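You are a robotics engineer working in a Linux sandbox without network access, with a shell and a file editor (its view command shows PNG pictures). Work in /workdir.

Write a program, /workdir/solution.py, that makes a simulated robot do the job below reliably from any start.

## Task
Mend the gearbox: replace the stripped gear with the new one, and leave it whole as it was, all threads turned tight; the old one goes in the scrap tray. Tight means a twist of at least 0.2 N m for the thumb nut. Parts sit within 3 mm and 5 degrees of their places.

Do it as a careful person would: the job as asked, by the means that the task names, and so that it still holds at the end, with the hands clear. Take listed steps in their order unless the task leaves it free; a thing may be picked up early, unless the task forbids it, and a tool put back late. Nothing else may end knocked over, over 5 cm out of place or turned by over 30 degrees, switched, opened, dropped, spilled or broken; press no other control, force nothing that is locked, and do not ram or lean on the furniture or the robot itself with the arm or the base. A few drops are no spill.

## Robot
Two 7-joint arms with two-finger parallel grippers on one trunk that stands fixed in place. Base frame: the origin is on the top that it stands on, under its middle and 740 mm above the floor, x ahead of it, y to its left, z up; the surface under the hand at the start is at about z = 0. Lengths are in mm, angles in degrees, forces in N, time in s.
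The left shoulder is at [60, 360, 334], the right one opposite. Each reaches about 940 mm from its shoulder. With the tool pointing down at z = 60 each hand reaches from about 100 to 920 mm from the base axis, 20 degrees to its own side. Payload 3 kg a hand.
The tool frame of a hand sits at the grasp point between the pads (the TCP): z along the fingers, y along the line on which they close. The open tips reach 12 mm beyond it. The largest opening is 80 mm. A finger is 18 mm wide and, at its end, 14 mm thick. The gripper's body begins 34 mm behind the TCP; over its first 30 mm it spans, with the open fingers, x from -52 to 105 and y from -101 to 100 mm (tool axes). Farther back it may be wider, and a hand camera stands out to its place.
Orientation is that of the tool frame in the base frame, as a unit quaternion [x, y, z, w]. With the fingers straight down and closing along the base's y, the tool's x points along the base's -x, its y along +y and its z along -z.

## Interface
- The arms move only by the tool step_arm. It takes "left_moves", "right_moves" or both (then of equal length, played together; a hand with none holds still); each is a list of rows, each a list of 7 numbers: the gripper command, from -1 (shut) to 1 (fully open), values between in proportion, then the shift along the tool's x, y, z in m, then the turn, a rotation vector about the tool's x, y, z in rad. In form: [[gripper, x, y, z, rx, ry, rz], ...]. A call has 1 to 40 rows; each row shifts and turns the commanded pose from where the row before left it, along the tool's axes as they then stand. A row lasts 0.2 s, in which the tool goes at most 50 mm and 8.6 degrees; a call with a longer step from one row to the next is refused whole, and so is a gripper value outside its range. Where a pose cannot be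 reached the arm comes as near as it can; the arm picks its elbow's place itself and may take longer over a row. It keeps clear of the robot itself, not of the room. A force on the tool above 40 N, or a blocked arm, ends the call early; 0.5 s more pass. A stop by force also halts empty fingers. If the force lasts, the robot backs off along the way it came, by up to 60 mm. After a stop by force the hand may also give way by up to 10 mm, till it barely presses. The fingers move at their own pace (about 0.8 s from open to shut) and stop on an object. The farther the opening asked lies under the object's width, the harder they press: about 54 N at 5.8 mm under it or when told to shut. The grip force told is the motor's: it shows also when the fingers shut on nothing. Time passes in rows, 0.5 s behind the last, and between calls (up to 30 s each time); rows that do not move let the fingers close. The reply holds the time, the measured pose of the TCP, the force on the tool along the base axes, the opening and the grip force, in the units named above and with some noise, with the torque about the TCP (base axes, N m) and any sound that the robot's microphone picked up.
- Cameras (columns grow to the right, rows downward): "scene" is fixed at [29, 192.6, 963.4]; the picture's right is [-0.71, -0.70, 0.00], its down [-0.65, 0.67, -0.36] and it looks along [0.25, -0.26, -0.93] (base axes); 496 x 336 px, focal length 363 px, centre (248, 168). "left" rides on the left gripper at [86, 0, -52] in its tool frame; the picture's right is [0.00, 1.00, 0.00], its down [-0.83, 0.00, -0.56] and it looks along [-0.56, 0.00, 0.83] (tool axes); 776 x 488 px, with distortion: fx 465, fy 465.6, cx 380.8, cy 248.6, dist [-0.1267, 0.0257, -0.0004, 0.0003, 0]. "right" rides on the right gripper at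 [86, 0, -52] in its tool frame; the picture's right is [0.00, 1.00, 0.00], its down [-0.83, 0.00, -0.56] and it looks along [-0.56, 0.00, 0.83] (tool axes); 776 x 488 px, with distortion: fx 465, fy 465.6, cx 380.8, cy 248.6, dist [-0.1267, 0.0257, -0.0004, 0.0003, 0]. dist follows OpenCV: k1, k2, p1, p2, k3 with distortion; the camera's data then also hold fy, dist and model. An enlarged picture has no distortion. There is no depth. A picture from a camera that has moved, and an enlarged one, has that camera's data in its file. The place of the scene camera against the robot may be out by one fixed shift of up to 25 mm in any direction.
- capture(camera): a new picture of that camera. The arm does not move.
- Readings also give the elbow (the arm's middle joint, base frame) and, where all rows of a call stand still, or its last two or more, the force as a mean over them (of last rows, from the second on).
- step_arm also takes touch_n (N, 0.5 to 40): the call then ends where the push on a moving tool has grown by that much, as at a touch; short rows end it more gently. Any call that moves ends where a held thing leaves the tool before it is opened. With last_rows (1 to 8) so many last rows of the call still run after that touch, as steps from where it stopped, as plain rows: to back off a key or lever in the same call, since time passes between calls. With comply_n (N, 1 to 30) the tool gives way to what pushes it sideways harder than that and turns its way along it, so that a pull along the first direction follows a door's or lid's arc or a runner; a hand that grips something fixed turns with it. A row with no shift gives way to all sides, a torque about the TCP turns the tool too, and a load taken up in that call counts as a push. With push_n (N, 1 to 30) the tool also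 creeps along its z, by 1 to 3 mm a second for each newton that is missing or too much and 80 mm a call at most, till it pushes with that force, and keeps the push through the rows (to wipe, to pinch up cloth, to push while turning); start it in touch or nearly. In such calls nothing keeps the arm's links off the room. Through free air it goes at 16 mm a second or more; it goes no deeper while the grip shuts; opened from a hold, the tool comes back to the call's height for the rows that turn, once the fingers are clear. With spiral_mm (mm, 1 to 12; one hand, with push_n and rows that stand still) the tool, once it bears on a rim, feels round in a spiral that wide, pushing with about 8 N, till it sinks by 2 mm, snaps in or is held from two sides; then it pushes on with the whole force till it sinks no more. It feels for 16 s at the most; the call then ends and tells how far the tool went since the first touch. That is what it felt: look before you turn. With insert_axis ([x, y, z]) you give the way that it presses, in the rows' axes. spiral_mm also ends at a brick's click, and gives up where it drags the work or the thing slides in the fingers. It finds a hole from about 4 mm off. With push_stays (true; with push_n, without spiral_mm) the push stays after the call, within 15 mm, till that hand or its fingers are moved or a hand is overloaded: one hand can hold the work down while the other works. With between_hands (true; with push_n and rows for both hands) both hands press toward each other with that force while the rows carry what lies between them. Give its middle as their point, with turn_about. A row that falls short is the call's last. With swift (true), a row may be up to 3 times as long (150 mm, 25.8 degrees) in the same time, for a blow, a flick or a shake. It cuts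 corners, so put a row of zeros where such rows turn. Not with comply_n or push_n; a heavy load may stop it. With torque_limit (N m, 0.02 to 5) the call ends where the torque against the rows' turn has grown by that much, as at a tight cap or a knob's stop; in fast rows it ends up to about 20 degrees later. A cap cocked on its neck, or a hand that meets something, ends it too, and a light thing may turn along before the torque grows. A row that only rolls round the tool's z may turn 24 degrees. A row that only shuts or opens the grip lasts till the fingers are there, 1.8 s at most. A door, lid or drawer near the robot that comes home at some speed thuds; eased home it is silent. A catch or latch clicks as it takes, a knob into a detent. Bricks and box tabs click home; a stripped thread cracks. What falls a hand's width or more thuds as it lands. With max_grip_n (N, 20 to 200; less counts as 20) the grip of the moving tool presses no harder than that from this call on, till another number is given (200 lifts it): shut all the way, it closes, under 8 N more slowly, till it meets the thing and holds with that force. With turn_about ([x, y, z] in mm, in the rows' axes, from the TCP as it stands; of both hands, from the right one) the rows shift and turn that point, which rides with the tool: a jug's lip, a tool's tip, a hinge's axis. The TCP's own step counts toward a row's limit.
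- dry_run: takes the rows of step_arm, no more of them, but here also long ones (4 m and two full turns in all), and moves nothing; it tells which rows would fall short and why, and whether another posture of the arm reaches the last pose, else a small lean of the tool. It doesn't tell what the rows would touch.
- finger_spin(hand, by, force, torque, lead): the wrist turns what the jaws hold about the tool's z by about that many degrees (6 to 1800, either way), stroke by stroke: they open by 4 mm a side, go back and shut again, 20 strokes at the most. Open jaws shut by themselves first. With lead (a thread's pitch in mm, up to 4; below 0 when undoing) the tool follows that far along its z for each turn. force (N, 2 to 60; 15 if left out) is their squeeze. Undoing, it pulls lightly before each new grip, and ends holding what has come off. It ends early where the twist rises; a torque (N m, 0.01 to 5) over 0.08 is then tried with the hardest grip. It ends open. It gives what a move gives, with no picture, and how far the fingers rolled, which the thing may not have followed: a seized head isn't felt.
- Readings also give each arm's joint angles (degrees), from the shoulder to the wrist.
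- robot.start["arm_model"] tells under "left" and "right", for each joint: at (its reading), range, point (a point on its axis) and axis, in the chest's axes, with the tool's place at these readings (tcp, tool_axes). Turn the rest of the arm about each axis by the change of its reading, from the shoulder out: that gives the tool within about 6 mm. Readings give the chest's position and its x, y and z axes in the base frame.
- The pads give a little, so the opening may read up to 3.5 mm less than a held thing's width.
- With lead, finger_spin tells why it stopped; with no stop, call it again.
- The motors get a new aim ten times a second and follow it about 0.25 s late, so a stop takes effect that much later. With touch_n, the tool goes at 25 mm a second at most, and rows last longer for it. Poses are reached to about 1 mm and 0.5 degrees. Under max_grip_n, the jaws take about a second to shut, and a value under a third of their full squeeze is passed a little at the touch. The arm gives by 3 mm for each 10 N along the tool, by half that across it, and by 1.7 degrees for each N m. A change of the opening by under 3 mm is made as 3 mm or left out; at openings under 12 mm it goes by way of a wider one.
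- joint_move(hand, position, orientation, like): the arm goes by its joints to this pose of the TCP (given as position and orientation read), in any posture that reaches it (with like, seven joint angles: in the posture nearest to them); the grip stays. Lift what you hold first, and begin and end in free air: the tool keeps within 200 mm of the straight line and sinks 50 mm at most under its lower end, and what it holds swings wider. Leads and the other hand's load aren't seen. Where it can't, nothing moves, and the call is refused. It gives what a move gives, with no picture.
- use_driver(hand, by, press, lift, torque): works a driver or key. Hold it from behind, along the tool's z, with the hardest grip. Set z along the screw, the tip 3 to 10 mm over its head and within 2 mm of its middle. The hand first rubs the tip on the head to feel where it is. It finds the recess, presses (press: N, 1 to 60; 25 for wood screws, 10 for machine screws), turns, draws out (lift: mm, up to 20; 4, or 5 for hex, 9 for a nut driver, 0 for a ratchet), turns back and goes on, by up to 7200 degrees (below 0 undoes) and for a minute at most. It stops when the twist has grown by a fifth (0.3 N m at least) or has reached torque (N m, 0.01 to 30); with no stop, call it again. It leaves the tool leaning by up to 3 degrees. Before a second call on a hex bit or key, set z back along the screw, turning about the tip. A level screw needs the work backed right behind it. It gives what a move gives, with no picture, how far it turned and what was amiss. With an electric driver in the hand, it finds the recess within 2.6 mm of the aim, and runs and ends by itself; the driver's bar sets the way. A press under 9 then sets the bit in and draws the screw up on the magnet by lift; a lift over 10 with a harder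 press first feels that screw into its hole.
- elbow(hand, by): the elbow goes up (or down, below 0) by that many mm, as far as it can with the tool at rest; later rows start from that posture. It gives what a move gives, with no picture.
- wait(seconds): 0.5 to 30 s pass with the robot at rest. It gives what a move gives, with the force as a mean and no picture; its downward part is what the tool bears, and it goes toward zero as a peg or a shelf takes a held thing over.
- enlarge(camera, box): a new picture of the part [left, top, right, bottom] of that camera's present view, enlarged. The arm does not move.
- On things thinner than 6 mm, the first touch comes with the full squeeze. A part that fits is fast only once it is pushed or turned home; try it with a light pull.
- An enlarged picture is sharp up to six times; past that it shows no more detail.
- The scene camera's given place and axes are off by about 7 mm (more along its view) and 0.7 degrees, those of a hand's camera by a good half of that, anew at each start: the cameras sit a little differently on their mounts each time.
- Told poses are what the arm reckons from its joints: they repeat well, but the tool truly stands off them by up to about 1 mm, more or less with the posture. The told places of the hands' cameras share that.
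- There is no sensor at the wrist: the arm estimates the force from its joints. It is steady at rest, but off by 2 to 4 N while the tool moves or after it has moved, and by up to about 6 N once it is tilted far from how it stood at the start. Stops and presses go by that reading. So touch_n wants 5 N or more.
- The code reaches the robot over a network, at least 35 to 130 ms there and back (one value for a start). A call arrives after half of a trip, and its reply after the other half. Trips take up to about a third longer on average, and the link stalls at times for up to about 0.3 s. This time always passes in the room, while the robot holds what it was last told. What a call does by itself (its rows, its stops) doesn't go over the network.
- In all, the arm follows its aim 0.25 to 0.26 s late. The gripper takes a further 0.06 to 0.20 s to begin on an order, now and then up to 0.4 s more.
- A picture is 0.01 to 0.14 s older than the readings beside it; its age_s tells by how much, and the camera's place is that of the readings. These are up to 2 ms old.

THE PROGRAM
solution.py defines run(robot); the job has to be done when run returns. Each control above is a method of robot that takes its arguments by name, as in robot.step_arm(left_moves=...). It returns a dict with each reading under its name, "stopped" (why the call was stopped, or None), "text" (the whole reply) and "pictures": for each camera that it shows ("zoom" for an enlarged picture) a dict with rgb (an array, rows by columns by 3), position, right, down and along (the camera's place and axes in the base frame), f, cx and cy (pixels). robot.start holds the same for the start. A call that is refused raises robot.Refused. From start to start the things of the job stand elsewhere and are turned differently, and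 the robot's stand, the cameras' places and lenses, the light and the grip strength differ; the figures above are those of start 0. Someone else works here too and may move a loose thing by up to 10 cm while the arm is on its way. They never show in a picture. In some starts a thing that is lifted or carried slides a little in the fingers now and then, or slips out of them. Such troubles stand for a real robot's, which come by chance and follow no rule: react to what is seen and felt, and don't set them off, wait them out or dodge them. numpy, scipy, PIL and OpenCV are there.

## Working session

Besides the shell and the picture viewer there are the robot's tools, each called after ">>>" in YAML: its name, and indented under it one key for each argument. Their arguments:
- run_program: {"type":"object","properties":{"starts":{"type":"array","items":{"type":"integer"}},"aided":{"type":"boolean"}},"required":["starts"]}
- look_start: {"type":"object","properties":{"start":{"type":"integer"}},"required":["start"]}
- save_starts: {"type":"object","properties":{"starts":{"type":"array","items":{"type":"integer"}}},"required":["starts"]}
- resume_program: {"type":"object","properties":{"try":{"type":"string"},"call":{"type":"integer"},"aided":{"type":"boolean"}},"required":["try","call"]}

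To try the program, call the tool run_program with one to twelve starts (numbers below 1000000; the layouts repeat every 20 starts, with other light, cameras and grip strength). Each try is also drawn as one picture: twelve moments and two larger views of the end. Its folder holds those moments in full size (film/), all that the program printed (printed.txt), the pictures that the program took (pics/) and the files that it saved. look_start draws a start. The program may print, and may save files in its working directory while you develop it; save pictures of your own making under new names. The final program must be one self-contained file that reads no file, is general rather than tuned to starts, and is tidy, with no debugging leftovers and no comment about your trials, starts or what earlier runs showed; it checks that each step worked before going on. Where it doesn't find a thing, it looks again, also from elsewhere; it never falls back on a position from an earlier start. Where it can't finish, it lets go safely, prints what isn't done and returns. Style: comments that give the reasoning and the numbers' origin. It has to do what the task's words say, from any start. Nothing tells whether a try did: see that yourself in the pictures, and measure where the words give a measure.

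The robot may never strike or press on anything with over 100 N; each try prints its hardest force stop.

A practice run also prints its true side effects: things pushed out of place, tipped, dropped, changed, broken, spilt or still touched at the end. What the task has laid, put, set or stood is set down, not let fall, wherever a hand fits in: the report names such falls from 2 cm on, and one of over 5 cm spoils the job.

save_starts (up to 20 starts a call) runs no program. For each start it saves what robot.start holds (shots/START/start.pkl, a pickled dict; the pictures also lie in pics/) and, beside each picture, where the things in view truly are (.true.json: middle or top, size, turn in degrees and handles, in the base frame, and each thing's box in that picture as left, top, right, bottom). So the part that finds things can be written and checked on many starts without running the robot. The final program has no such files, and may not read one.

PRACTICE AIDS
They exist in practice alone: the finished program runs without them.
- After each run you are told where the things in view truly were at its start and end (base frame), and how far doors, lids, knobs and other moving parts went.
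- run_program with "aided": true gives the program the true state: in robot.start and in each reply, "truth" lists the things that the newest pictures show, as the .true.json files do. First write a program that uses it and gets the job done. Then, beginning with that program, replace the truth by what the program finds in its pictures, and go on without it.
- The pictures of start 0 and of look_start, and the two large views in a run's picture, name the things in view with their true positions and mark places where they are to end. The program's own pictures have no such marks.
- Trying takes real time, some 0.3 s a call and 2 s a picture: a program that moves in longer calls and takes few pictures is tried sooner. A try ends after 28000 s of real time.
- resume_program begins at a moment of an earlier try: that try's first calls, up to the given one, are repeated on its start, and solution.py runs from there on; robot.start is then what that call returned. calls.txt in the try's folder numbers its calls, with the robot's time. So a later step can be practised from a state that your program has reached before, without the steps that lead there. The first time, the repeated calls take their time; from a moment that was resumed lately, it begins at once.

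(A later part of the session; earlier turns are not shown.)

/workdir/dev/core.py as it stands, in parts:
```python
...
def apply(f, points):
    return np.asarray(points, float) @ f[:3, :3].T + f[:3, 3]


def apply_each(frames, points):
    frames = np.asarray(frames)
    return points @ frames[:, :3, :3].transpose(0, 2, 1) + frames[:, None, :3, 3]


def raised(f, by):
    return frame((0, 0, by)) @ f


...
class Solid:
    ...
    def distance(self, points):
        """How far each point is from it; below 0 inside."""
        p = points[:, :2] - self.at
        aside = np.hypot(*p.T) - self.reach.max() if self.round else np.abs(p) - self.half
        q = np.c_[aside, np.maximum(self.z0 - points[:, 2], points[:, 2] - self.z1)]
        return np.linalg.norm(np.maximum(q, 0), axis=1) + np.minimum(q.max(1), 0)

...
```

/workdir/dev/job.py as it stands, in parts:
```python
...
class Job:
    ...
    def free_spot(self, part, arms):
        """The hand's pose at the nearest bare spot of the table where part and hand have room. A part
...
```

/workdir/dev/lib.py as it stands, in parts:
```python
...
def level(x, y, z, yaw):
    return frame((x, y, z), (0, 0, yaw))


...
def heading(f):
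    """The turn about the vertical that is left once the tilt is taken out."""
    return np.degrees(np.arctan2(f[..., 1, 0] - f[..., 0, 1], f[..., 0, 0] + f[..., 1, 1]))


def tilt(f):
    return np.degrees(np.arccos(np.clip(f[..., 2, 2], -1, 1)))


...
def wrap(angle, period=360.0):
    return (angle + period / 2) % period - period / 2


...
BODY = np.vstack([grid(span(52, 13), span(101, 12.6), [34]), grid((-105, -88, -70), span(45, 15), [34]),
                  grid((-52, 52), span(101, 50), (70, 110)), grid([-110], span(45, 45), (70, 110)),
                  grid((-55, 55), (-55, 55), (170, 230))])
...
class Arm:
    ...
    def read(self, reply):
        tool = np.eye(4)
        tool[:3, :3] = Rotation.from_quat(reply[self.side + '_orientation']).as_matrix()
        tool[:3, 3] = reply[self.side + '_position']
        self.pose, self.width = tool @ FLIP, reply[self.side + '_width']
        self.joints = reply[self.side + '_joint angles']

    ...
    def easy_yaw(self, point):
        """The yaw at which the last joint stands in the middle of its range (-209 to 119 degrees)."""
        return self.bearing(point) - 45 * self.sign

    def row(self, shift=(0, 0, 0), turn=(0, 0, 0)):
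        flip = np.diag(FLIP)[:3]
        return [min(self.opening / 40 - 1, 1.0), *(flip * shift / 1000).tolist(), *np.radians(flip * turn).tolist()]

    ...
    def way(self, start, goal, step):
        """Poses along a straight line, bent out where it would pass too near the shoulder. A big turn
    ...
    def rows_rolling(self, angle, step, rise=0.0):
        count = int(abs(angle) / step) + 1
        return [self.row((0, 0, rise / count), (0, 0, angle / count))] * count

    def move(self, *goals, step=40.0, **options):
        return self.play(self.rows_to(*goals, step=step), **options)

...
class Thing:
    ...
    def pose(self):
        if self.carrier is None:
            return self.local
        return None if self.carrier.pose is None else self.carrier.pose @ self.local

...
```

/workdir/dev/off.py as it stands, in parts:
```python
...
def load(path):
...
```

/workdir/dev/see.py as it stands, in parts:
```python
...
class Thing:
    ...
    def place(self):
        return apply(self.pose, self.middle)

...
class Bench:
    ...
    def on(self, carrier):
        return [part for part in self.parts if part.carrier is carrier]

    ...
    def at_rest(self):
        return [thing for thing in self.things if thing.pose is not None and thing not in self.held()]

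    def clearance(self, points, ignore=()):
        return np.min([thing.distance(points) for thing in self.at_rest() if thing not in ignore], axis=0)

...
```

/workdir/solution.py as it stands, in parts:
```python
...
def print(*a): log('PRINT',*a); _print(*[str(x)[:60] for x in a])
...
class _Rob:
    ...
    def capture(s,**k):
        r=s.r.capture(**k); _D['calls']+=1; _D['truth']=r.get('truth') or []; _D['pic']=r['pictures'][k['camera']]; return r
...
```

View /workdir/runs/027_start17/film.png

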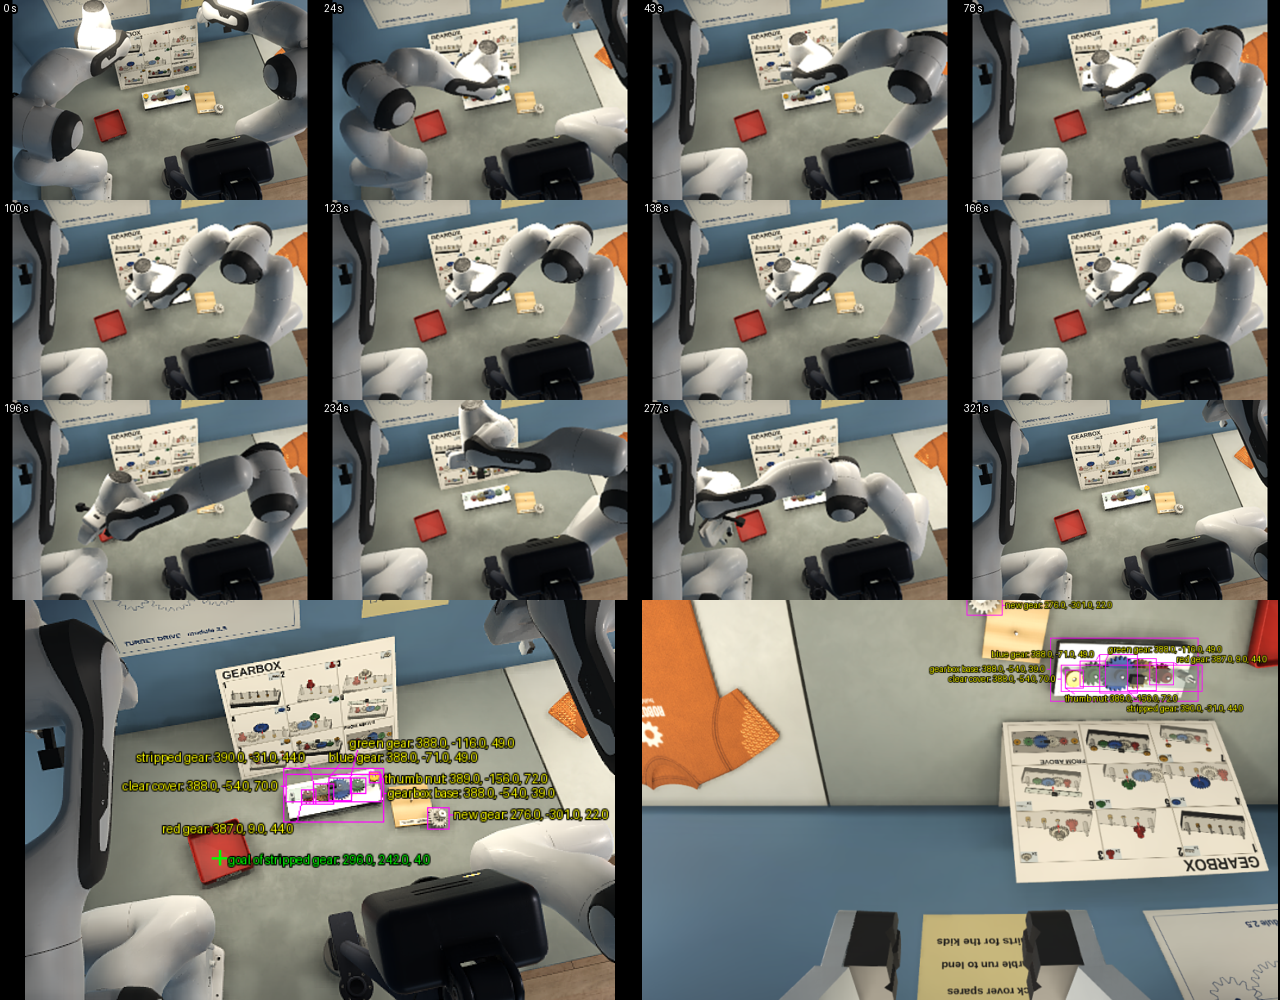

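```bash
cd /workdir/dev && cat xhead.py; echo ------; cat x1.py; echo -----; cat build.sh; grep -n 'SCREW_ON\|torque_limit' ../runs/027_start9/log.txt | cut -c1-150 | head -20
```

```text
# ---- experiment helpers
np.set_printoptions(suppress=True,precision=1,linewidth=200)
class R:
    def __init__(s,r):
        s.r=r; s.Refused=r.Refused; s.start=dict(r.wait(seconds=0.5)); s.start['pictures']={k:r.capture(camera=k)['pictures'][k] for k in('left','right')}
    def __getattr__(s,n): return getattr(s.r,n)
def show(tag,a,stop=None): print(tag,a.side[0],a.pose[:3,3],f'yaw {heading(a.pose):.1f} tilt {tilt(a.pose):.1f} w {a.width}','j',a.joints.round().astype(int),'el',a.elbow.round().astype(int),(stop or '')[:90])
------
def run(robot):
    robot=R(robot); arms=[Arm(robot,'left'),Arm(robot,'right')]; a=min(arms,key=lambda a:a.pose[2,3]); show('0',a)
    P=a.pose[:3,3].copy()
    def nut():
        r=robot.capture(camera=a.side); t=[x for x in r['truth'] if x['name']=='thumb nut']; t=min(t,key=lambda x:np.linalg.norm(x['centre']-P))
        b=[x['yaw'] for x in r['truth'] if x['name']=='gearbox base']
        return t['yaw'],b
    def go(rows,**o):
        r=robot.step_arm(**{a.side+'_moves':rows},**o); a.read(r); return r
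    y0=a.easy_yaw(P)+20
    def series(tag,opening,sign,force,n=7,dy=0):
        a.opening=33; a.play([a.row()]+a.rows_rolling(wrap(y0+dy-sign*6-heading(a.pose)))); a.move(level(*P,y0+dy)); n0=nut()
        a.opening=opening; r=go([a.row()],max_grip_n=force); h0=heading(a.pose); out=[r[a.side+'_wrist_torque'][2]]
        for i in range(n):
            r=go([a.row(turn=(0,0,sign*1.5)),a.row()]); out.append(r[a.side+'_wrist_torque'][2])
        print(tag,'grip',r[a.side+'_grasp_force'],'w',a.width,*out,n0,nut())
    series('free-',33,-1,60); series('free+',33,1,60)
    series('25N',0,-1,25,12); series('60N',0,-1,60,12); series('200N',0,-1,200,12)
    a.grip(33)
    r=robot.finger_spin(hand=a.side,by=60,force=40,torque=0.4,lead=1); a.read(r); print(r['time_s'],r['stopped'],r['text'].split('chest axes')[-1][70:],nut())
    r=robot.finger_spin(hand=a.side,by=60,force=40,torque=0.8,lead=1); a.read(r); print(r['time_s'],r['stopped'],r['text'].split('chest axes')[-1][70:],nut())
    series('undo',0,1,200,12)
-----
#!/bin/bash
cd /workdir/dev; cat core.py arm.py see.py job.py > lib.py
if [ "$1" = final ]; then cp lib.py ../solution.py; else cat lib.py debug.py > ../solution.py; fi
python -m py_compile ../solution.py && python -m pyflakes lib.py 2>/dev/null; wc -l ../solution.py
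343:[218 504s] SCREW_ON thumb nut
397:[259 612s]    l n=16 {'max_grip_n': 60, 'torque_limit': 0.4} [ 361.7 -172.9   80.5] yaw -88.7 tilt 0.2 w 23.7 F [-0.6, -1.3, -1.3] j [ 38  35  23 
399:[261 618s]    l n=16 {'max_grip_n': 60, 'torque_limit': 0.4} [ 362.6 -172.2   81.3] yaw -124.2 tilt 0.0 w 23.2 F [0.4, -1.2, 0.5] j [ 32  37  30 1
401:[263 623s]    l n=16 {'max_grip_n': 60, 'torque_limit': 0.4} [ 362.5 -172.5   80.9] yaw -124.7 tilt 0.4 w 23.2 F [-4.1, 4.1, 2.5] j [ 32  37  29 1
403:[265 629s]    l n=16 {'max_grip_n': 60, 'torque_limit': 0.4} [ 363.  -172.6   80.9] yaw -124.9 tilt 0.1 w 23.2 F [0.5, -0.8, -0.6] j [ 32  37  30 
405:[267 635s]    l n=16 {'max_grip_n': 60, 'torque_limit': 0.4} [ 363.7 -172.5   80.9] yaw -125.0 tilt 0.2 w 23.2 F [-0.8, 0.1, 0.3] j [ 31  37  30 1
407:[269 640s]    l n=16 {'max_grip_n': 60, 'torque_limit': 0.4} [ 362.9 -172.4   81.1] yaw -125.2 tilt 0.3 w 23.1 F [1.6, -4.2, -0.3] j [ 31  37  30 
409:[271 646s]    l n=16 {'max_grip_n': 60, 'torque_limit': 0.4} [ 363.4 -172.5   81.7] yaw -125.1 tilt 0.1 w 23.1 F [-0.4, 0.1, -0.7] j [ 31  37  30 
411:[273 651s]    l n=16 {'max_grip_n': 60, 'torque_limit': 0.4} [ 363.7 -172.6   81.3] yaw -125.3 tilt 0.1 w 23.1 F [0.1, 1.8, 0.5] j [ 31  37  30 11
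413:[275 654s]    l n=16 {'max_grip_n': 60, 'torque_limit': 0.4} [ 362.7 -173.7   81.8] yaw -92.8 tilt 0.0 w 23.2 F [-1.0, 0.0, 0.0] j [ 37  35  24 11
415:[277 661s]    l n=16 {'max_grip_n': 60, 'torque_limit': 0.4} [ 363.3 -172.9   81.8] yaw -125.0 tilt 0.0 w 23.1 F [-1.1, -0.8, -0.9] j [ 31  37  30
417:[279 666s]    l n=16 {'max_grip_n': 60, 'torque_limit': 0.4} [ 363.3 -172.1   80.9] yaw -125.5 tilt 0.1 w 23.2 F [3.7, -3.8, -1.3] j [ 31  37  30 
419:[281 673s]    l n=16 {'max_grip_n': 60, 'torque_limit': 0.4} [ 363.1 -173.    80.1] yaw -125.4 tilt 0.1 w 23.2 F [-0.4, -1.0, 0.3] j [ 32  37  30 
421:[283 677s]    l n=16 {'max_grip_n': 60, 'torque_limit': 0.4} [ 362.8 -172.2   80.4] yaw -92.3 tilt 0.3 w 23.2 F [-0.6, -1.3, -0.4] j [ 37  35  24 
427:[286 680s] SCREW_ON thumb nut
489:[334 836s]    r n=16 {'max_grip_n': 60, 'torque_limit': 0.4} [288.3  16.9  79.3] yaw 84.1 tilt 0.2 w 23.8 F [0.8, 2.7, -0.3] j [ 47  13  10 148  -
491:[336 842s]    r n=16 {'max_grip_n': 60, 'torque_limit': 0.4} [287.7  16.2  79.3] yaw 84.0 tilt 0.2 w 23.7 F [0.5, 1.9, 1.9] j [ 46  13  11 148  -8
493:[338 848s]    r n=16 {'max_grip_n': 60, 'torque_limit': 0.4} [287.7  17.1  79.4] yaw 84.0 tilt 0.0 w 23.7 F [-0.3, 0.0, -0.3] j [ 48  13  10 148  
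495:[340 853s]    r n=16 {'max_grip_n': 60, 'torque_limit': 0.4} [287.7  16.2  78.1] yaw 84.4 tilt 0.0 w 23.8 F [0.6, -0.2, 2.1] j [ 46  13  11 148  -
497:[342 860s]    r n=16 {'max_grip_n': 60, 'torque_limit': 0.4} [287.4  15.5  78.4] yaw 84.2 tilt 0.3 w 23.7 F [0.3, 0.5, 1.0] j [ 48  13  10 149  -6
```

```bash
cd /workdir/dev && cat > xhead.py <<'E'

# ---- experiment helpers
np.set_printoptions(suppress=True,precision=1,linewidth=200)
class R:
    def __init__(s,r):
        s.r=r; s.Refused=r.Refused; s.start=dict(r.wait(seconds=0.5)); s.start['pictures']={k:r.capture(camera=k)['pictures'][k] for k in('left','right')}
    def __getattr__(s,n): return getattr(s.r,n)
def show(tag,a,stop=None): print(tag,a.side[0],a.pose[:3,3],f'yaw {heading(a.pose):.1f} tilt {tilt(a.pose):.1f} w {a.width}','j',np.round(a.joints).astype(int),(stop or '')[:90])
E
cat > x2.py <<'E'
def run(robot):
    robot=R(robot); arms=[Arm(robot,'left'),Arm(robot,'right')]; a=min(arms,key=lambda a:a.pose[2,3]); show('0',a)
    P=a.pose[:3,3].copy()
    def nut():
        r=robot.capture(camera=a.side); t=[x for x in r['truth'] if x['name']=='thumb nut']; t=min(t,key=lambda x:np.linalg.norm(x['centre']-P))
        return t['yaw'],t['centre']
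    def go(rows,**o):
        r=robot.step_arm(**{a.side+'_moves':rows},**o); a.read(r); return r
    T=a.side+'_wrist_torque'
    y0=a.easy_yaw(P)+20
    def stroke(angle,step,**o):
        a.opening=33; a.move(level(*P,y0)); t0=go([a.row()]*2)[T][2]
        a.opening=0; r=go([a.row()]+a.rows_rolling(angle,step),max_grip_n=60,**o); t1=r[T][2]; turned=wrap(heading(a.pose)-y0); g=r[a.side+'_grasp_force']; w=a.width
        t2=go([a.row()]*2)[T][2]
        a.opening=33; t3=go([a.row()])[T][2]
        print(o,f'{turned:.0f} g{g:.0f} w{w}',t0,t1,t2,t3,(r['stopped'] or '')[11:45],nut())
    print(nut())
    for i in range(14): stroke(-40,3,torque_limit=0.25)
    for i in range(3): stroke(-40,3,torque_limit=0.3)
    for i in range(2): stroke(-15,2)
    for i in range(2): stroke(-30,3)
E
cat lib.py xhead.py x2.py > ../solution.py; grep -n '' ../runs/027_start9/log.txt | awk -F'[][ ]' '$2>=328 && $2<=402' | grep -v 'n=4 ' | cut -c1-200 | head -20
```

```text
483:[328 810s]    r n=18 {'max_grip_n': 25} [287.6  16.1  78.9] yaw -7.2 tilt 0.2 w 23.5 F [0.8, 2.7, 0.9] j [ 63  13  -4 148   3  19  64] ely -228 
484:[329 814s]    r n=17  [288.   15.7  80. ] yaw -145.3 tilt 0.4 w 33.5 F [-0.3, 1.0, 0.4] j [  21   16   33  148  -24   20 -139] ely -263 
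485:[330 819s]    r n=18 {'max_grip_n': 25} [287.6  16.4  80.3] yaw -6.7 tilt 0.3 w 23.7 F [-1.0, -0.1, 3.2] j [ 64  13  -5 148   3  19  64] ely -228 
486:[331 824s]    r n=17  [287.3  16.1  79.2] yaw -145.7 tilt 0.0 w 33.6 F [1.8, 0.5, -0.4] j [  21   16   33  148  -25   21 -137] ely -262 
487:[332 828s]    r n=18 {'max_grip_n': 25} [287.9  16.7  78.8] yaw -6.8 tilt 0.2 w 23.7 F [-0.5, 1.5, -0.2] j [ 64  13  -4 148   3  18  64] ely -227 
488:[333 831s]    r n=11  [287.1  16.2  79.2] yaw 123.9 tilt 0.4 w 33.6 F [0.5, 1.4, 0.7] j [ 40  14  16 148 -12  19 -56] ely -244 
489:[334 836s]    r n=16 {'max_grip_n': 60, 'torque_limit': 0.4} [288.3  16.9  79.3] yaw 84.1 tilt 0.2 w 23.8 F [0.8, 2.7, -0.3] j [ 47  13  10 148  -7  19 -20] ely -239 
491:[336 842s]    r n=16 {'max_grip_n': 60, 'torque_limit': 0.4} [287.7  16.2  79.3] yaw 84.0 tilt 0.2 w 23.7 F [0.5, 1.9, 1.9] j [ 46  13  11 148  -8  19 -20] ely -240 
493:[338 848s]    r n=16 {'max_grip_n': 60, 'torque_limit': 0.4} [287.7  17.1  79.4] yaw 84.0 tilt 0.0 w 23.7 F [-0.3, 0.0, -0.3] j [ 48  13  10 148  -7  19 -20] ely -239 
495:[340 853s]    r n=16 {'max_grip_n': 60, 'torque_limit': 0.4} [287.7  16.2  78.1] yaw 84.4 tilt 0.0 w 23.8 F [0.6, -0.2, 2.1] j [ 46  13  11 148  -8  19 -20] ely -239 
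497:[342 860s]    r n=16 {'max_grip_n': 60, 'torque_limit': 0.4} [287.4  15.5  78.4] yaw 84.2 tilt 0.3 w 23.7 F [0.3, 0.5, 1.0] j [ 48  13  10 149  -6  18 -21] ely -239 
499:[344 866s]    r n=16 {'max_grip_n': 60, 'torque_limit': 0.4} [286.9  16.   79.3] yaw 84.7 tilt 0.2 w 23.4 F [1.9, -1.5, 0.8] j [ 47  13  10 148  -8  19 -20] ely -240 
501:[346 872s]    r n=16 {'max_grip_n': 60, 'torque_limit': 0.4} [287.2  16.   78.2] yaw 83.9 tilt 0.1 w 23.5 F [-0.1, 0.7, -0.3] j [ 46  13  11 148  -8  18 -19] ely -240 
503:[348 879s]    r n=16 {'max_grip_n': 60, 'torque_limit': 0.4} [287.6  16.5  78.7] yaw 84.9 tilt 0.0 w 23.5 F [-1.8, 1.5, 0.7] j [ 48  13  10 148  -7  19 -21] ely -238 
505:[350 885s]    r n=16 {'max_grip_n': 60, 'torque_limit': 0.4} [287.4  16.1  80. ] yaw 84.7 tilt 0.1 w 23.2 F [-0.2, -1.7, -0.2] j [ 46  13  11 148  -7  19 -21] ely -241 
507:[352 891s]    r n=16 {'max_grip_n': 60, 'torque_limit': 0.4} [287.2  15.9  79.4] yaw 84.3 tilt 0.2 w 23.2 F [-1.9, 2.7, -1.7] j [ 45  13  12 149  -8  19 -20] ely -241 
509:[354 896s]    r n=16 {'max_grip_n': 60, 'torque_limit': 0.4} [287.1  16.   79.3] yaw 84.5 tilt 0.1 w 23.2 F [1.3, -0.2, -0.3] j [ 47  13  11 148  -8  19 -20] ely -240 
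511:[356 902s]    r n=16 {'max_grip_n': 60, 'torque_limit': 0.4} [287.5  16.4  78.3] yaw 84.3 tilt 0.1 w 23.2 F [-2.8, 1.7, 3.0] j [ 46  13  12 148  -8  19 -20] ely -240 
513:[358 908s]    r n=16 {'max_grip_n': 60, 'torque_limit': 0.4} [287.9  17.   79.5] yaw 84.2 tilt 0.2 w 23.1 F [0.9, 0.0, -0.5] j [ 47  13  11 148  -8  19 -20] ely -240 
515:[360 914s]    r n=16 {'max_grip_n': 60, 'torque_limit': 0.4} [286.9  15.7  78.6] yaw 84.1 tilt 0.2 w 23.2 F [1.2, -0.2, -2.6] j [ 46  13  12 148  -8  19 -19] ely -240 
```

>>> resume_program:
  try: "027_start9"
  call: 333
  aided: true

```text
start 9: the program ran to its end; ended at 963 s after 130 calls; force stops 0; side effects: none; picture: runs/028_start9/film.png
truly, at the start (base frame, mm): gearbox base middle [322.0, -80.0, 39.0], turned -68.0 degrees; red gear middle [299.0, -22.0, 44.0], turned -68.0 degrees; new gear middle [408.0, -317.0, 23.0], turned 14.0 degrees; blue gear middle [328.0, -96.0, 49.0], turned -68.0 degrees; green gear middle [345.0, -138.0, 49.0], turned -68.0 degrees; clear cover middle [322.0, -80.0, 70.0], turned -68.0 degrees; thumb nut middle [284.0, 15.0, 72.0], turned -68.0 degrees; thumb nut middle [360.0, -175.0, 72.0], turned -68.0 degrees; stripped gear middle [316.0, -58.0, 44.0], turned -68.0 degrees; scrap top [311.0, 172.0, 4.0], turned 35.0 degrees; gearbox leaflet middle [602.0, 4.0, 133.0], turned -97.0 degrees; gear board middle [343.0, -319.0, 12.0], turned -71.0 degrees; scrap tray middle [311.0, 172.0, 14.0], turned 35.0 degrees
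truly, at the end (base frame, mm): gearbox base middle [325.0, -78.0, 39.0], turned -68.0 degrees; red gear middle [302.0, -19.0, 44.0], turned -68.0 degrees; new gear middle [317.0, -56.0, 44.0], turned -32.0 degrees; clear cover middle [325.0, -78.0, 69.0], turned -69.0 degrees; thumb nut middle [287.0, 17.0, 72.0], turned 60.0 degrees; stripped gear middle [311.0, 180.0, 19.0], turned 15.0 degrees; scrap top [311.0, 172.0, 4.0], turned 35.0 degrees; scrap tray middle [311.0, 172.0, 14.0], turned 35.0 degrees; gearbox leaflet middle [602.0, 4.0, 133.0], turned -97.0 degrees; gear board middle [343.0, -319.0, 12.0], turned -71.0 degrees
0 r [287.7  16.6  79.2] yaw 123.6 tilt 0.4 w 33.6 j [ 41  14  16 148 -12  19 -56] 
(68.0, [288.0, 17.0, 72.0])
{'torque_limit': 0.25} -1 g43 w23.9 0.1 -0.19 -0.08 0.07 row 3 (right hand): the torque gre (69.0, [287.0, 16.0, 72.0])
{'torque_limit': 0.25} -2 g42 w23.9 -0.02 -0.18 -0.11 -0.01 row 3 (right hand): the torque gre (69.0, [287.0, 16.0, 72.0])
{'torque_limit': 0.25} -1 g42 w23.9 0.03 -0.08 0.03 0.15 row 3 (right hand): the torque gre (69.0, [287.0, 16.0, 72.0])
{'torque_limit': 0.25} -1 g42 w23.9 0.14 -0.16 0.01 0.11 row 3 (right hand): the torque gre (69.0, [287.0, 16.0, 72.0])
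{'torque_limit': 0.25} -0 g42 w23.9 0.02 -0.11 -0.07 -0.01 row 3 (right hand): the torque gre (70.0, [287.0, 16.0, 72.0])
{'torque_limit': 0.25} -2 g42 w23.9 -0.01 -0.25 -0.08 0.04 row 3 (right hand): the torque gre (72.0, [287.0, 16.0, 72.0])
{'torque_limit': 0.25} -17 g42 w23.1 0.12 -0.18 -0.14 0.06 row 9 (right hand): the torque gre (71.0, [287.0, 16.0, 72.0])
{'torque_limit': 0.25} -2 g42 w23.9 0.08 -0.2 -0.08 0.01 row 4 (right hand): the torque gre (73.0, [287.0, 16.0, 72.0])
{'torque_limit': 0.25} -1 g42 w23.8 -0.01 -0.07 -0.07 0.03 row 3 (right hand): the torque gre (75.0, [287.0, 16.0, 72.0])
{'torque_limit': 0.25} -2 g42 w23.7 -0.08 -0.17 -0.02 -0.01 row 4 (right hand): the torque gre (77.0, [287.0, 16.0, 72.0])
{'torque_limit': 0.25} -11 g42 w23.1 0.01 -0.13 0.06 0.08 row 6 (right hand): the torque gre (77.0, [287.0, 16.0, 72.0])
{'torque_limit': 0.25} -9 g42 w23.1 -0.01 0.11 0.12 0.17 row 5 (right hand): the torque gre (78.0, [287.0, 16.0, 72.0])
{'torque_limit': 0.25} -14 g42 w23.1 0.08 -0.1 0.01 0.09 row 7 (right hand): the torque gre (75.0, [287.0, 16.0, 72.0])
{'torque_limit': 0.25} -3 g43 w23.7 -0.09 -0.16 -0.05 -0.01 row 4 (right hand): the torque gre (76.0, [287.0, 16.0, 72.0])
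{'torque_limit': 0.3} -17 g42 w23.1 0.1 0.01 0.03 0.11 row 8 (right hand): the torque gre (72.0, [287.0, 16.0, 72.0])
{'torque_limit': 0.3} -18 g43 w23.1 0.1 -0.15 0.08 0.12 row 9 (right hand): the torque gre (71.0, [287.0, 16.0, 72.0])
{'torque_limit': 0.3} -0 g42 w23.9 0.01 -0.03 0.04 0.14 row 3 (right hand): the torque gre (72.0, [287.0, 16.0, 72.0])
{} -14 g42 w23.1 0.09 0.22 0.19 0.1  (72.0, [286.0, 16.0, 72.0])
{} -15 g42 w23.2 -0.01 0.12 0.01 -0.05  (72.0, [286.0, 16.0, 72.0])
{} -29 g42 w23.2 0.1 0.47 0.35 0.12  (61.0, [287.0, 17.0, 72.0])
{} -29 g42 w23.2 -0.01 0.47 0.41 0.14  (60.0, [287.0, 17.0, 72.0])
```

```bash
cd /workdir/dev && cat > x2.py <<'E'
def run(robot):
    robot=R(robot); arms=[Arm(robot,'left'),Arm(robot,'right')]; a=min(arms,key=lambda a:a.pose[2,3]); show('0',a)
    P=a.pose[:3,3].copy()
    def nut():
        r=robot.capture(camera=a.side); t=[x for x in r['truth'] if x['name']=='thumb nut']; t=min(t,key=lambda x:np.linalg.norm(x['centre']-P))
        return f"<{t['yaw']:.0f} {t['centre'][0]:.0f},{t['centre'][1]:.0f}>"
    def go(rows,**o):
        r=robot.step_arm(**{a.side+'_moves':rows},**o); a.read(r); return r
    T=a.side+'_wrist_torque'
    y0=heading(a.pose)
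    def stroke(n,step,opening,force,every=3):
        a.opening=33; a.move(level(*P,y0+6)); out=[go(a.rows_rolling(-6,7))[T][2],nut()]
        a.opening=opening; r=go([a.row()],max_grip_n=force); out+=[f"g{r[a.side+'_grasp_force']}",r[T][2]]
        for i in range(n):
            r=go([a.row(turn=(0,0,-step))]); out.append(f"{r[T][2]}/{(a.width-23)*10:.0f}")
            if i%every==every-1: out.append(nut())
        a.opening=33; out+=['open',go([a.row()])[T][2],nut()]
        print(*out)
    stroke(10,3,33,60,99)
    stroke(24,3,0,60)
    stroke(24,3,0,200)
    stroke(16,3,0,25)
E
cat lib.py xhead.py x2.py > ../solution.py
```

```text
(no output)
```

>>> resume_program:
  try: "027_start9"
  call: 333
  aided: true

```text
start 9: the program ran to its end; ended at 912 s after 122 calls; force stops 0; side effects: none; picture: runs/029_start9/film.png
truly, at the start (base frame, mm): gearbox base middle [322.0, -80.0, 39.0], turned -68.0 degrees; red gear middle [299.0, -22.0, 44.0], turned -68.0 degrees; new gear middle [408.0, -317.0, 23.0], turned 14.0 degrees; blue gear middle [328.0, -96.0, 49.0], turned -68.0 degrees; green gear middle [345.0, -138.0, 49.0], turned -68.0 degrees; clear cover middle [322.0, -80.0, 70.0], turned -68.0 degrees; thumb nut middle [284.0, 15.0, 72.0], turned -68.0 degrees; thumb nut middle [360.0, -175.0, 72.0], turned -68.0 degrees; stripped gear middle [316.0, -58.0, 44.0], turned -68.0 degrees; scrap top [311.0, 172.0, 4.0], turned 35.0 degrees; gearbox leaflet middle [602.0, 4.0, 133.0], turned -97.0 degrees; gear board middle [343.0, -319.0, 12.0], turned -71.0 degrees; scrap tray middle [311.0, 172.0, 14.0], turned 35.0 degrees
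truly, at the end (base frame, mm): gearbox base middle [325.0, -78.0, 39.0], turned -68.0 degrees; red gear middle [301.0, -20.0, 44.0], turned -68.0 degrees; new gear middle [316.0, -57.0, 44.0], turned -32.0 degrees; blue gear middle [331.0, -94.0, 49.0], turned -166.0 degrees; clear cover middle [325.0, -78.0, 69.0], turned -68.0 degrees; thumb nut middle [287.0, 16.0, 72.0], turned 55.0 degrees; stripped gear middle [311.0, 180.0, 19.0], turned 15.0 degrees; scrap top [311.0, 172.0, 4.0], turned 35.0 degrees; scrap tray middle [311.0, 172.0, 14.0], turned 35.0 degrees; gearbox leaflet middle [602.0, 4.0, 133.0], turned -97.0 degrees; gear board middle [343.0, -319.0, 12.0], turned -71.0 degrees
0 r [287.7  16.6  79.2] yaw 123.6 tilt 0.4 w 33.6 j [ 41  14  16 148 -12  19 -56] 
0.18 <68 288,17> g0.1 0.19 0.08/106 0.2/106 0.19/106 0.05/106 0.04/106 0.0/106 -0.01/106 0.09/106 0.1/106 0.1/106 open 0.09 <68 288,17>
0.01 <68 288,17> g42.0 0.02 0.38/9 0.22/9 0.19/8 <68 288,16> 0.24/7 0.06/2 0.17/2 <68 288,16> 0.31/1 0.47/1 0.5/2 <64 288,16> 0.6/2 0.54/2 0.43/5 <60 288,16> 0.38/7 0.4/9 0.46/9 <59 288,16> 0.3/9 0.35/9 0.18/8 <59 288,16> 0.17/7 -0.01/4 0.24/2 <59 288,16> 0.44/1 0.45/2 0.61/4 <58 288,16> open 0.13 <58 288,16>
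0.01 <58 288,16> g42.1 0.08 0.58/7 0.42/8 0.45/9 <58 287,16> 0.49/9 0.32/9 0.2/8 <57 287,16> 0.18/7 0.11/4 0.1/2 <57 287,16> 0.31/1 0.46/2 0.58/2 <57 287,16> 0.38/5 0.35/7 0.44/9 <56 287,16> 0.41/9 0.34/9 0.27/9 <56 287,16> 0.12/8 0.06/5 -0.01/2 <56 287,16> 0.12/1 0.47/1 0.6/2 <56 287,16> open 0.08 <56 287,16>
0.18 <56 287,16> g23.7 0.24 0.33/7 0.19/9 0.42/11 <55 287,16> 0.32/12 0.27/12 0.17/11 <55 287,16> 0.13/9 0.11/8 0.03/7 <55 287,16> 0.14/4 0.23/4 0.43/5 <55 287,16> 0.39/7 0.24/9 0.22/11 <55 287,16> 0.21/12 open 0.08 <55 287,16>
```

```bash
cd /workdir/dev && cat > t30.py <<'E'
from off import *
b,v,arm,truth=load('/workdir/runs/027_start16/v013')
job=Job.__new__(Job); job.bench=b; job.arm=arm; job.arms=[arm,arm]; job.misses=0; arm.opening=0
part=b.on(arm)[0]
g=job.free_spot(part,[arm]); print(g[:3,3],heading(g),b.clearance(apply(g,BODY)))
for t in b.at_rest(): print(t.name,t.place.round(),t.distance(apply(g,BODY)).round())
for h in (60,100,140,200,280):
    ends=[raised(p,max(h-p[2,3],0)) for p in (arm.pose,raised(g,36))]
    sw=apply_each(arm.way(*ends,12),BODY)
    print(h,[(t.name,t.distance(sw).min().round()) for t in b.at_rest() if t.distance(sw).min()<20])
E
python t30.py; grep -h 'SET_DOWN' -A1 ../runs/027_start*/log.txt | grep -v '^--' | sed -E 's/.*SET_DOWN //; s/.* ([lr]) n=([0-9]+) +\[ *([-0-9. ]+)\] yaw ([-0-9.]+).*/\1 n\2 \3 yaw \4/' | paste - - | head -60
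```

```text
[293.42 210.73  15.08] 128.50109285925882 20.545727284098135
gearbox [227.  69.  37.] 22.0
scrap tray [322. 339.   8.] 26.0
gear board [ 260. -173.   10.] 40.0
leaflet [577.  31. 101.] 37.0
table [  0.   0. -25.] 40.0
robot's stands [ 25.   0. 450.] 40.0
red gear [178. 108.  43.] 38.0
stripped gear [209.  83.  43.] 22.0
new gear [ 328. -215.   24.] 40.0
blue gear [240.  58.  48.] 21.0
green gear [275.  29.  48.] 40.0
cover [227.  69.  68.] 29.0
thumb nut [306.   4.  71.] 40.0
60 [("robot's stands", np.float64(18.0))]
100 [("robot's stands", np.float64(18.0))]
140 [("robot's stands", np.float64(18.0))]
200 [("robot's stands", np.float64(18.0))]
280 []
thumb nut	r n20 181.9 182.2  50.1 yaw 110.0
thumb nut	l n16 140.  -111.8   52.2 yaw -77.8
cover	r n12 139.4  72.2  56.4 yaw -165.1
blue gear	r n29 490.3 -279.2   58.  yaw 70.0
stripped gear	r n7 284.5 304.9  72.8 yaw 110.0
thumb nut	r n17 140.  182.2  51.1 yaw 133.5
thumb nut	r n15 196.4 251.8  52.5 yaw 163.4
cover	r n30 464.8 -180.7   55.6 yaw 90.2
blue gear	r n25 487.8 -267.    60.9 yaw 40.2
stripped gear	r n7 282.8 372.2  72.3 yaw 125.0
new gear	l n20 378.1  27.   70.1 yaw 19.6
thumb nut	r n18 378.1 -69.8  50.4 yaw 109.0
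thumb nut	l n11 153.8 -167.3   52.  yaw -132.6
cover	l n14 266.3 -198.4   55.7 yaw -149.8
blue gear	l n13 406.1 111.5  58.4 yaw -79.1
stripped gear	r n7 297.  248.1  73.6 yaw 119.3
thumb nut	l n22 308.1  -0.2  50.3 yaw -133.0
thumb nut	l n22 405.4 -83.5  50.2 yaw -125.6
cover	l n12 137.3 -180.3   55.6 yaw -120.3
blue gear	l n11 392.3  -0.5  57.4 yaw -109.6
stripped gear	l n7 370.2 138.   71.4 yaw -79.0
thumb nut	[61 169s] TEXT right hand out of reach, approached as far as the arm can: row 11 (row 11: the arm would meet the other arm; short by 13.0 mm and 7.0 degrees)
thumb nut	r n17 251.6  71.9  50.1 yaw 120.2
thumb nut	r n16 210.3 182.3  49.9 yaw 129.4
thumb nut	l n20 139.7 -168.5   49.9 yaw -113.9
cover	r n12 140.8  71.8  56.8 yaw 179.8
blue gear	r n24 462.5 -224.4   57.7 yaw 69.9
stripped gear	r n7 273.9 302.   72.6 yaw 124.1
thumb nut	r n17 196.   99.3  51.1 yaw 123.5
thumb nut	l n21 195.8 -167.9   51.8 yaw -116.1
cover	l n13 154.2 -67.1  56.1 yaw 164.9
blue gear	l n21 462.8 210.   60.2 yaw -50.6
stripped gear	r n7 238.5 240.8  73.2 yaw 124.9
thumb nut	r n18 168.  169.9  48.8 yaw 120.0
thumb nut	l n18 181.2 -71.1  51.4 yaw -91.3
cover	r n31 141.3  82.6  55.8 yaw -150.6
blue gear	r n21 434.7 309.   61.  yaw 100.1
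stripped gear	r n7 297.4 280.3  72.9 yaw 115.2
thumb nut	l n10 267.  -28.1  50.9 yaw -133.3
thumb nut	l n24 336.2 -167.9   51.5 yaw -152.3
cover	l n13 334.6  14.7  54.7 yaw -105.5
blue gear	l n10 335.2 -85.4  58.4 yaw -109.8
stripped gear	l n17 405.3  98.2  68.6 yaw -50.2
stripped gear	r n7 293.5 167.5  73.4 yaw 110.1
thumb nut	r n19 182.6  84.8  50.7 yaw 107.7
thumb nut	l n23 223.5 -238.1   51.7 yaw -132.8
cover	l n13 152.4 -139.8   55.4 yaw -105.1
blue gear	l n11 404.8  55.6  59.2 yaw -109.8
stripped gear	r n7 311.8 175.6  72.2 yaw 114.9
```

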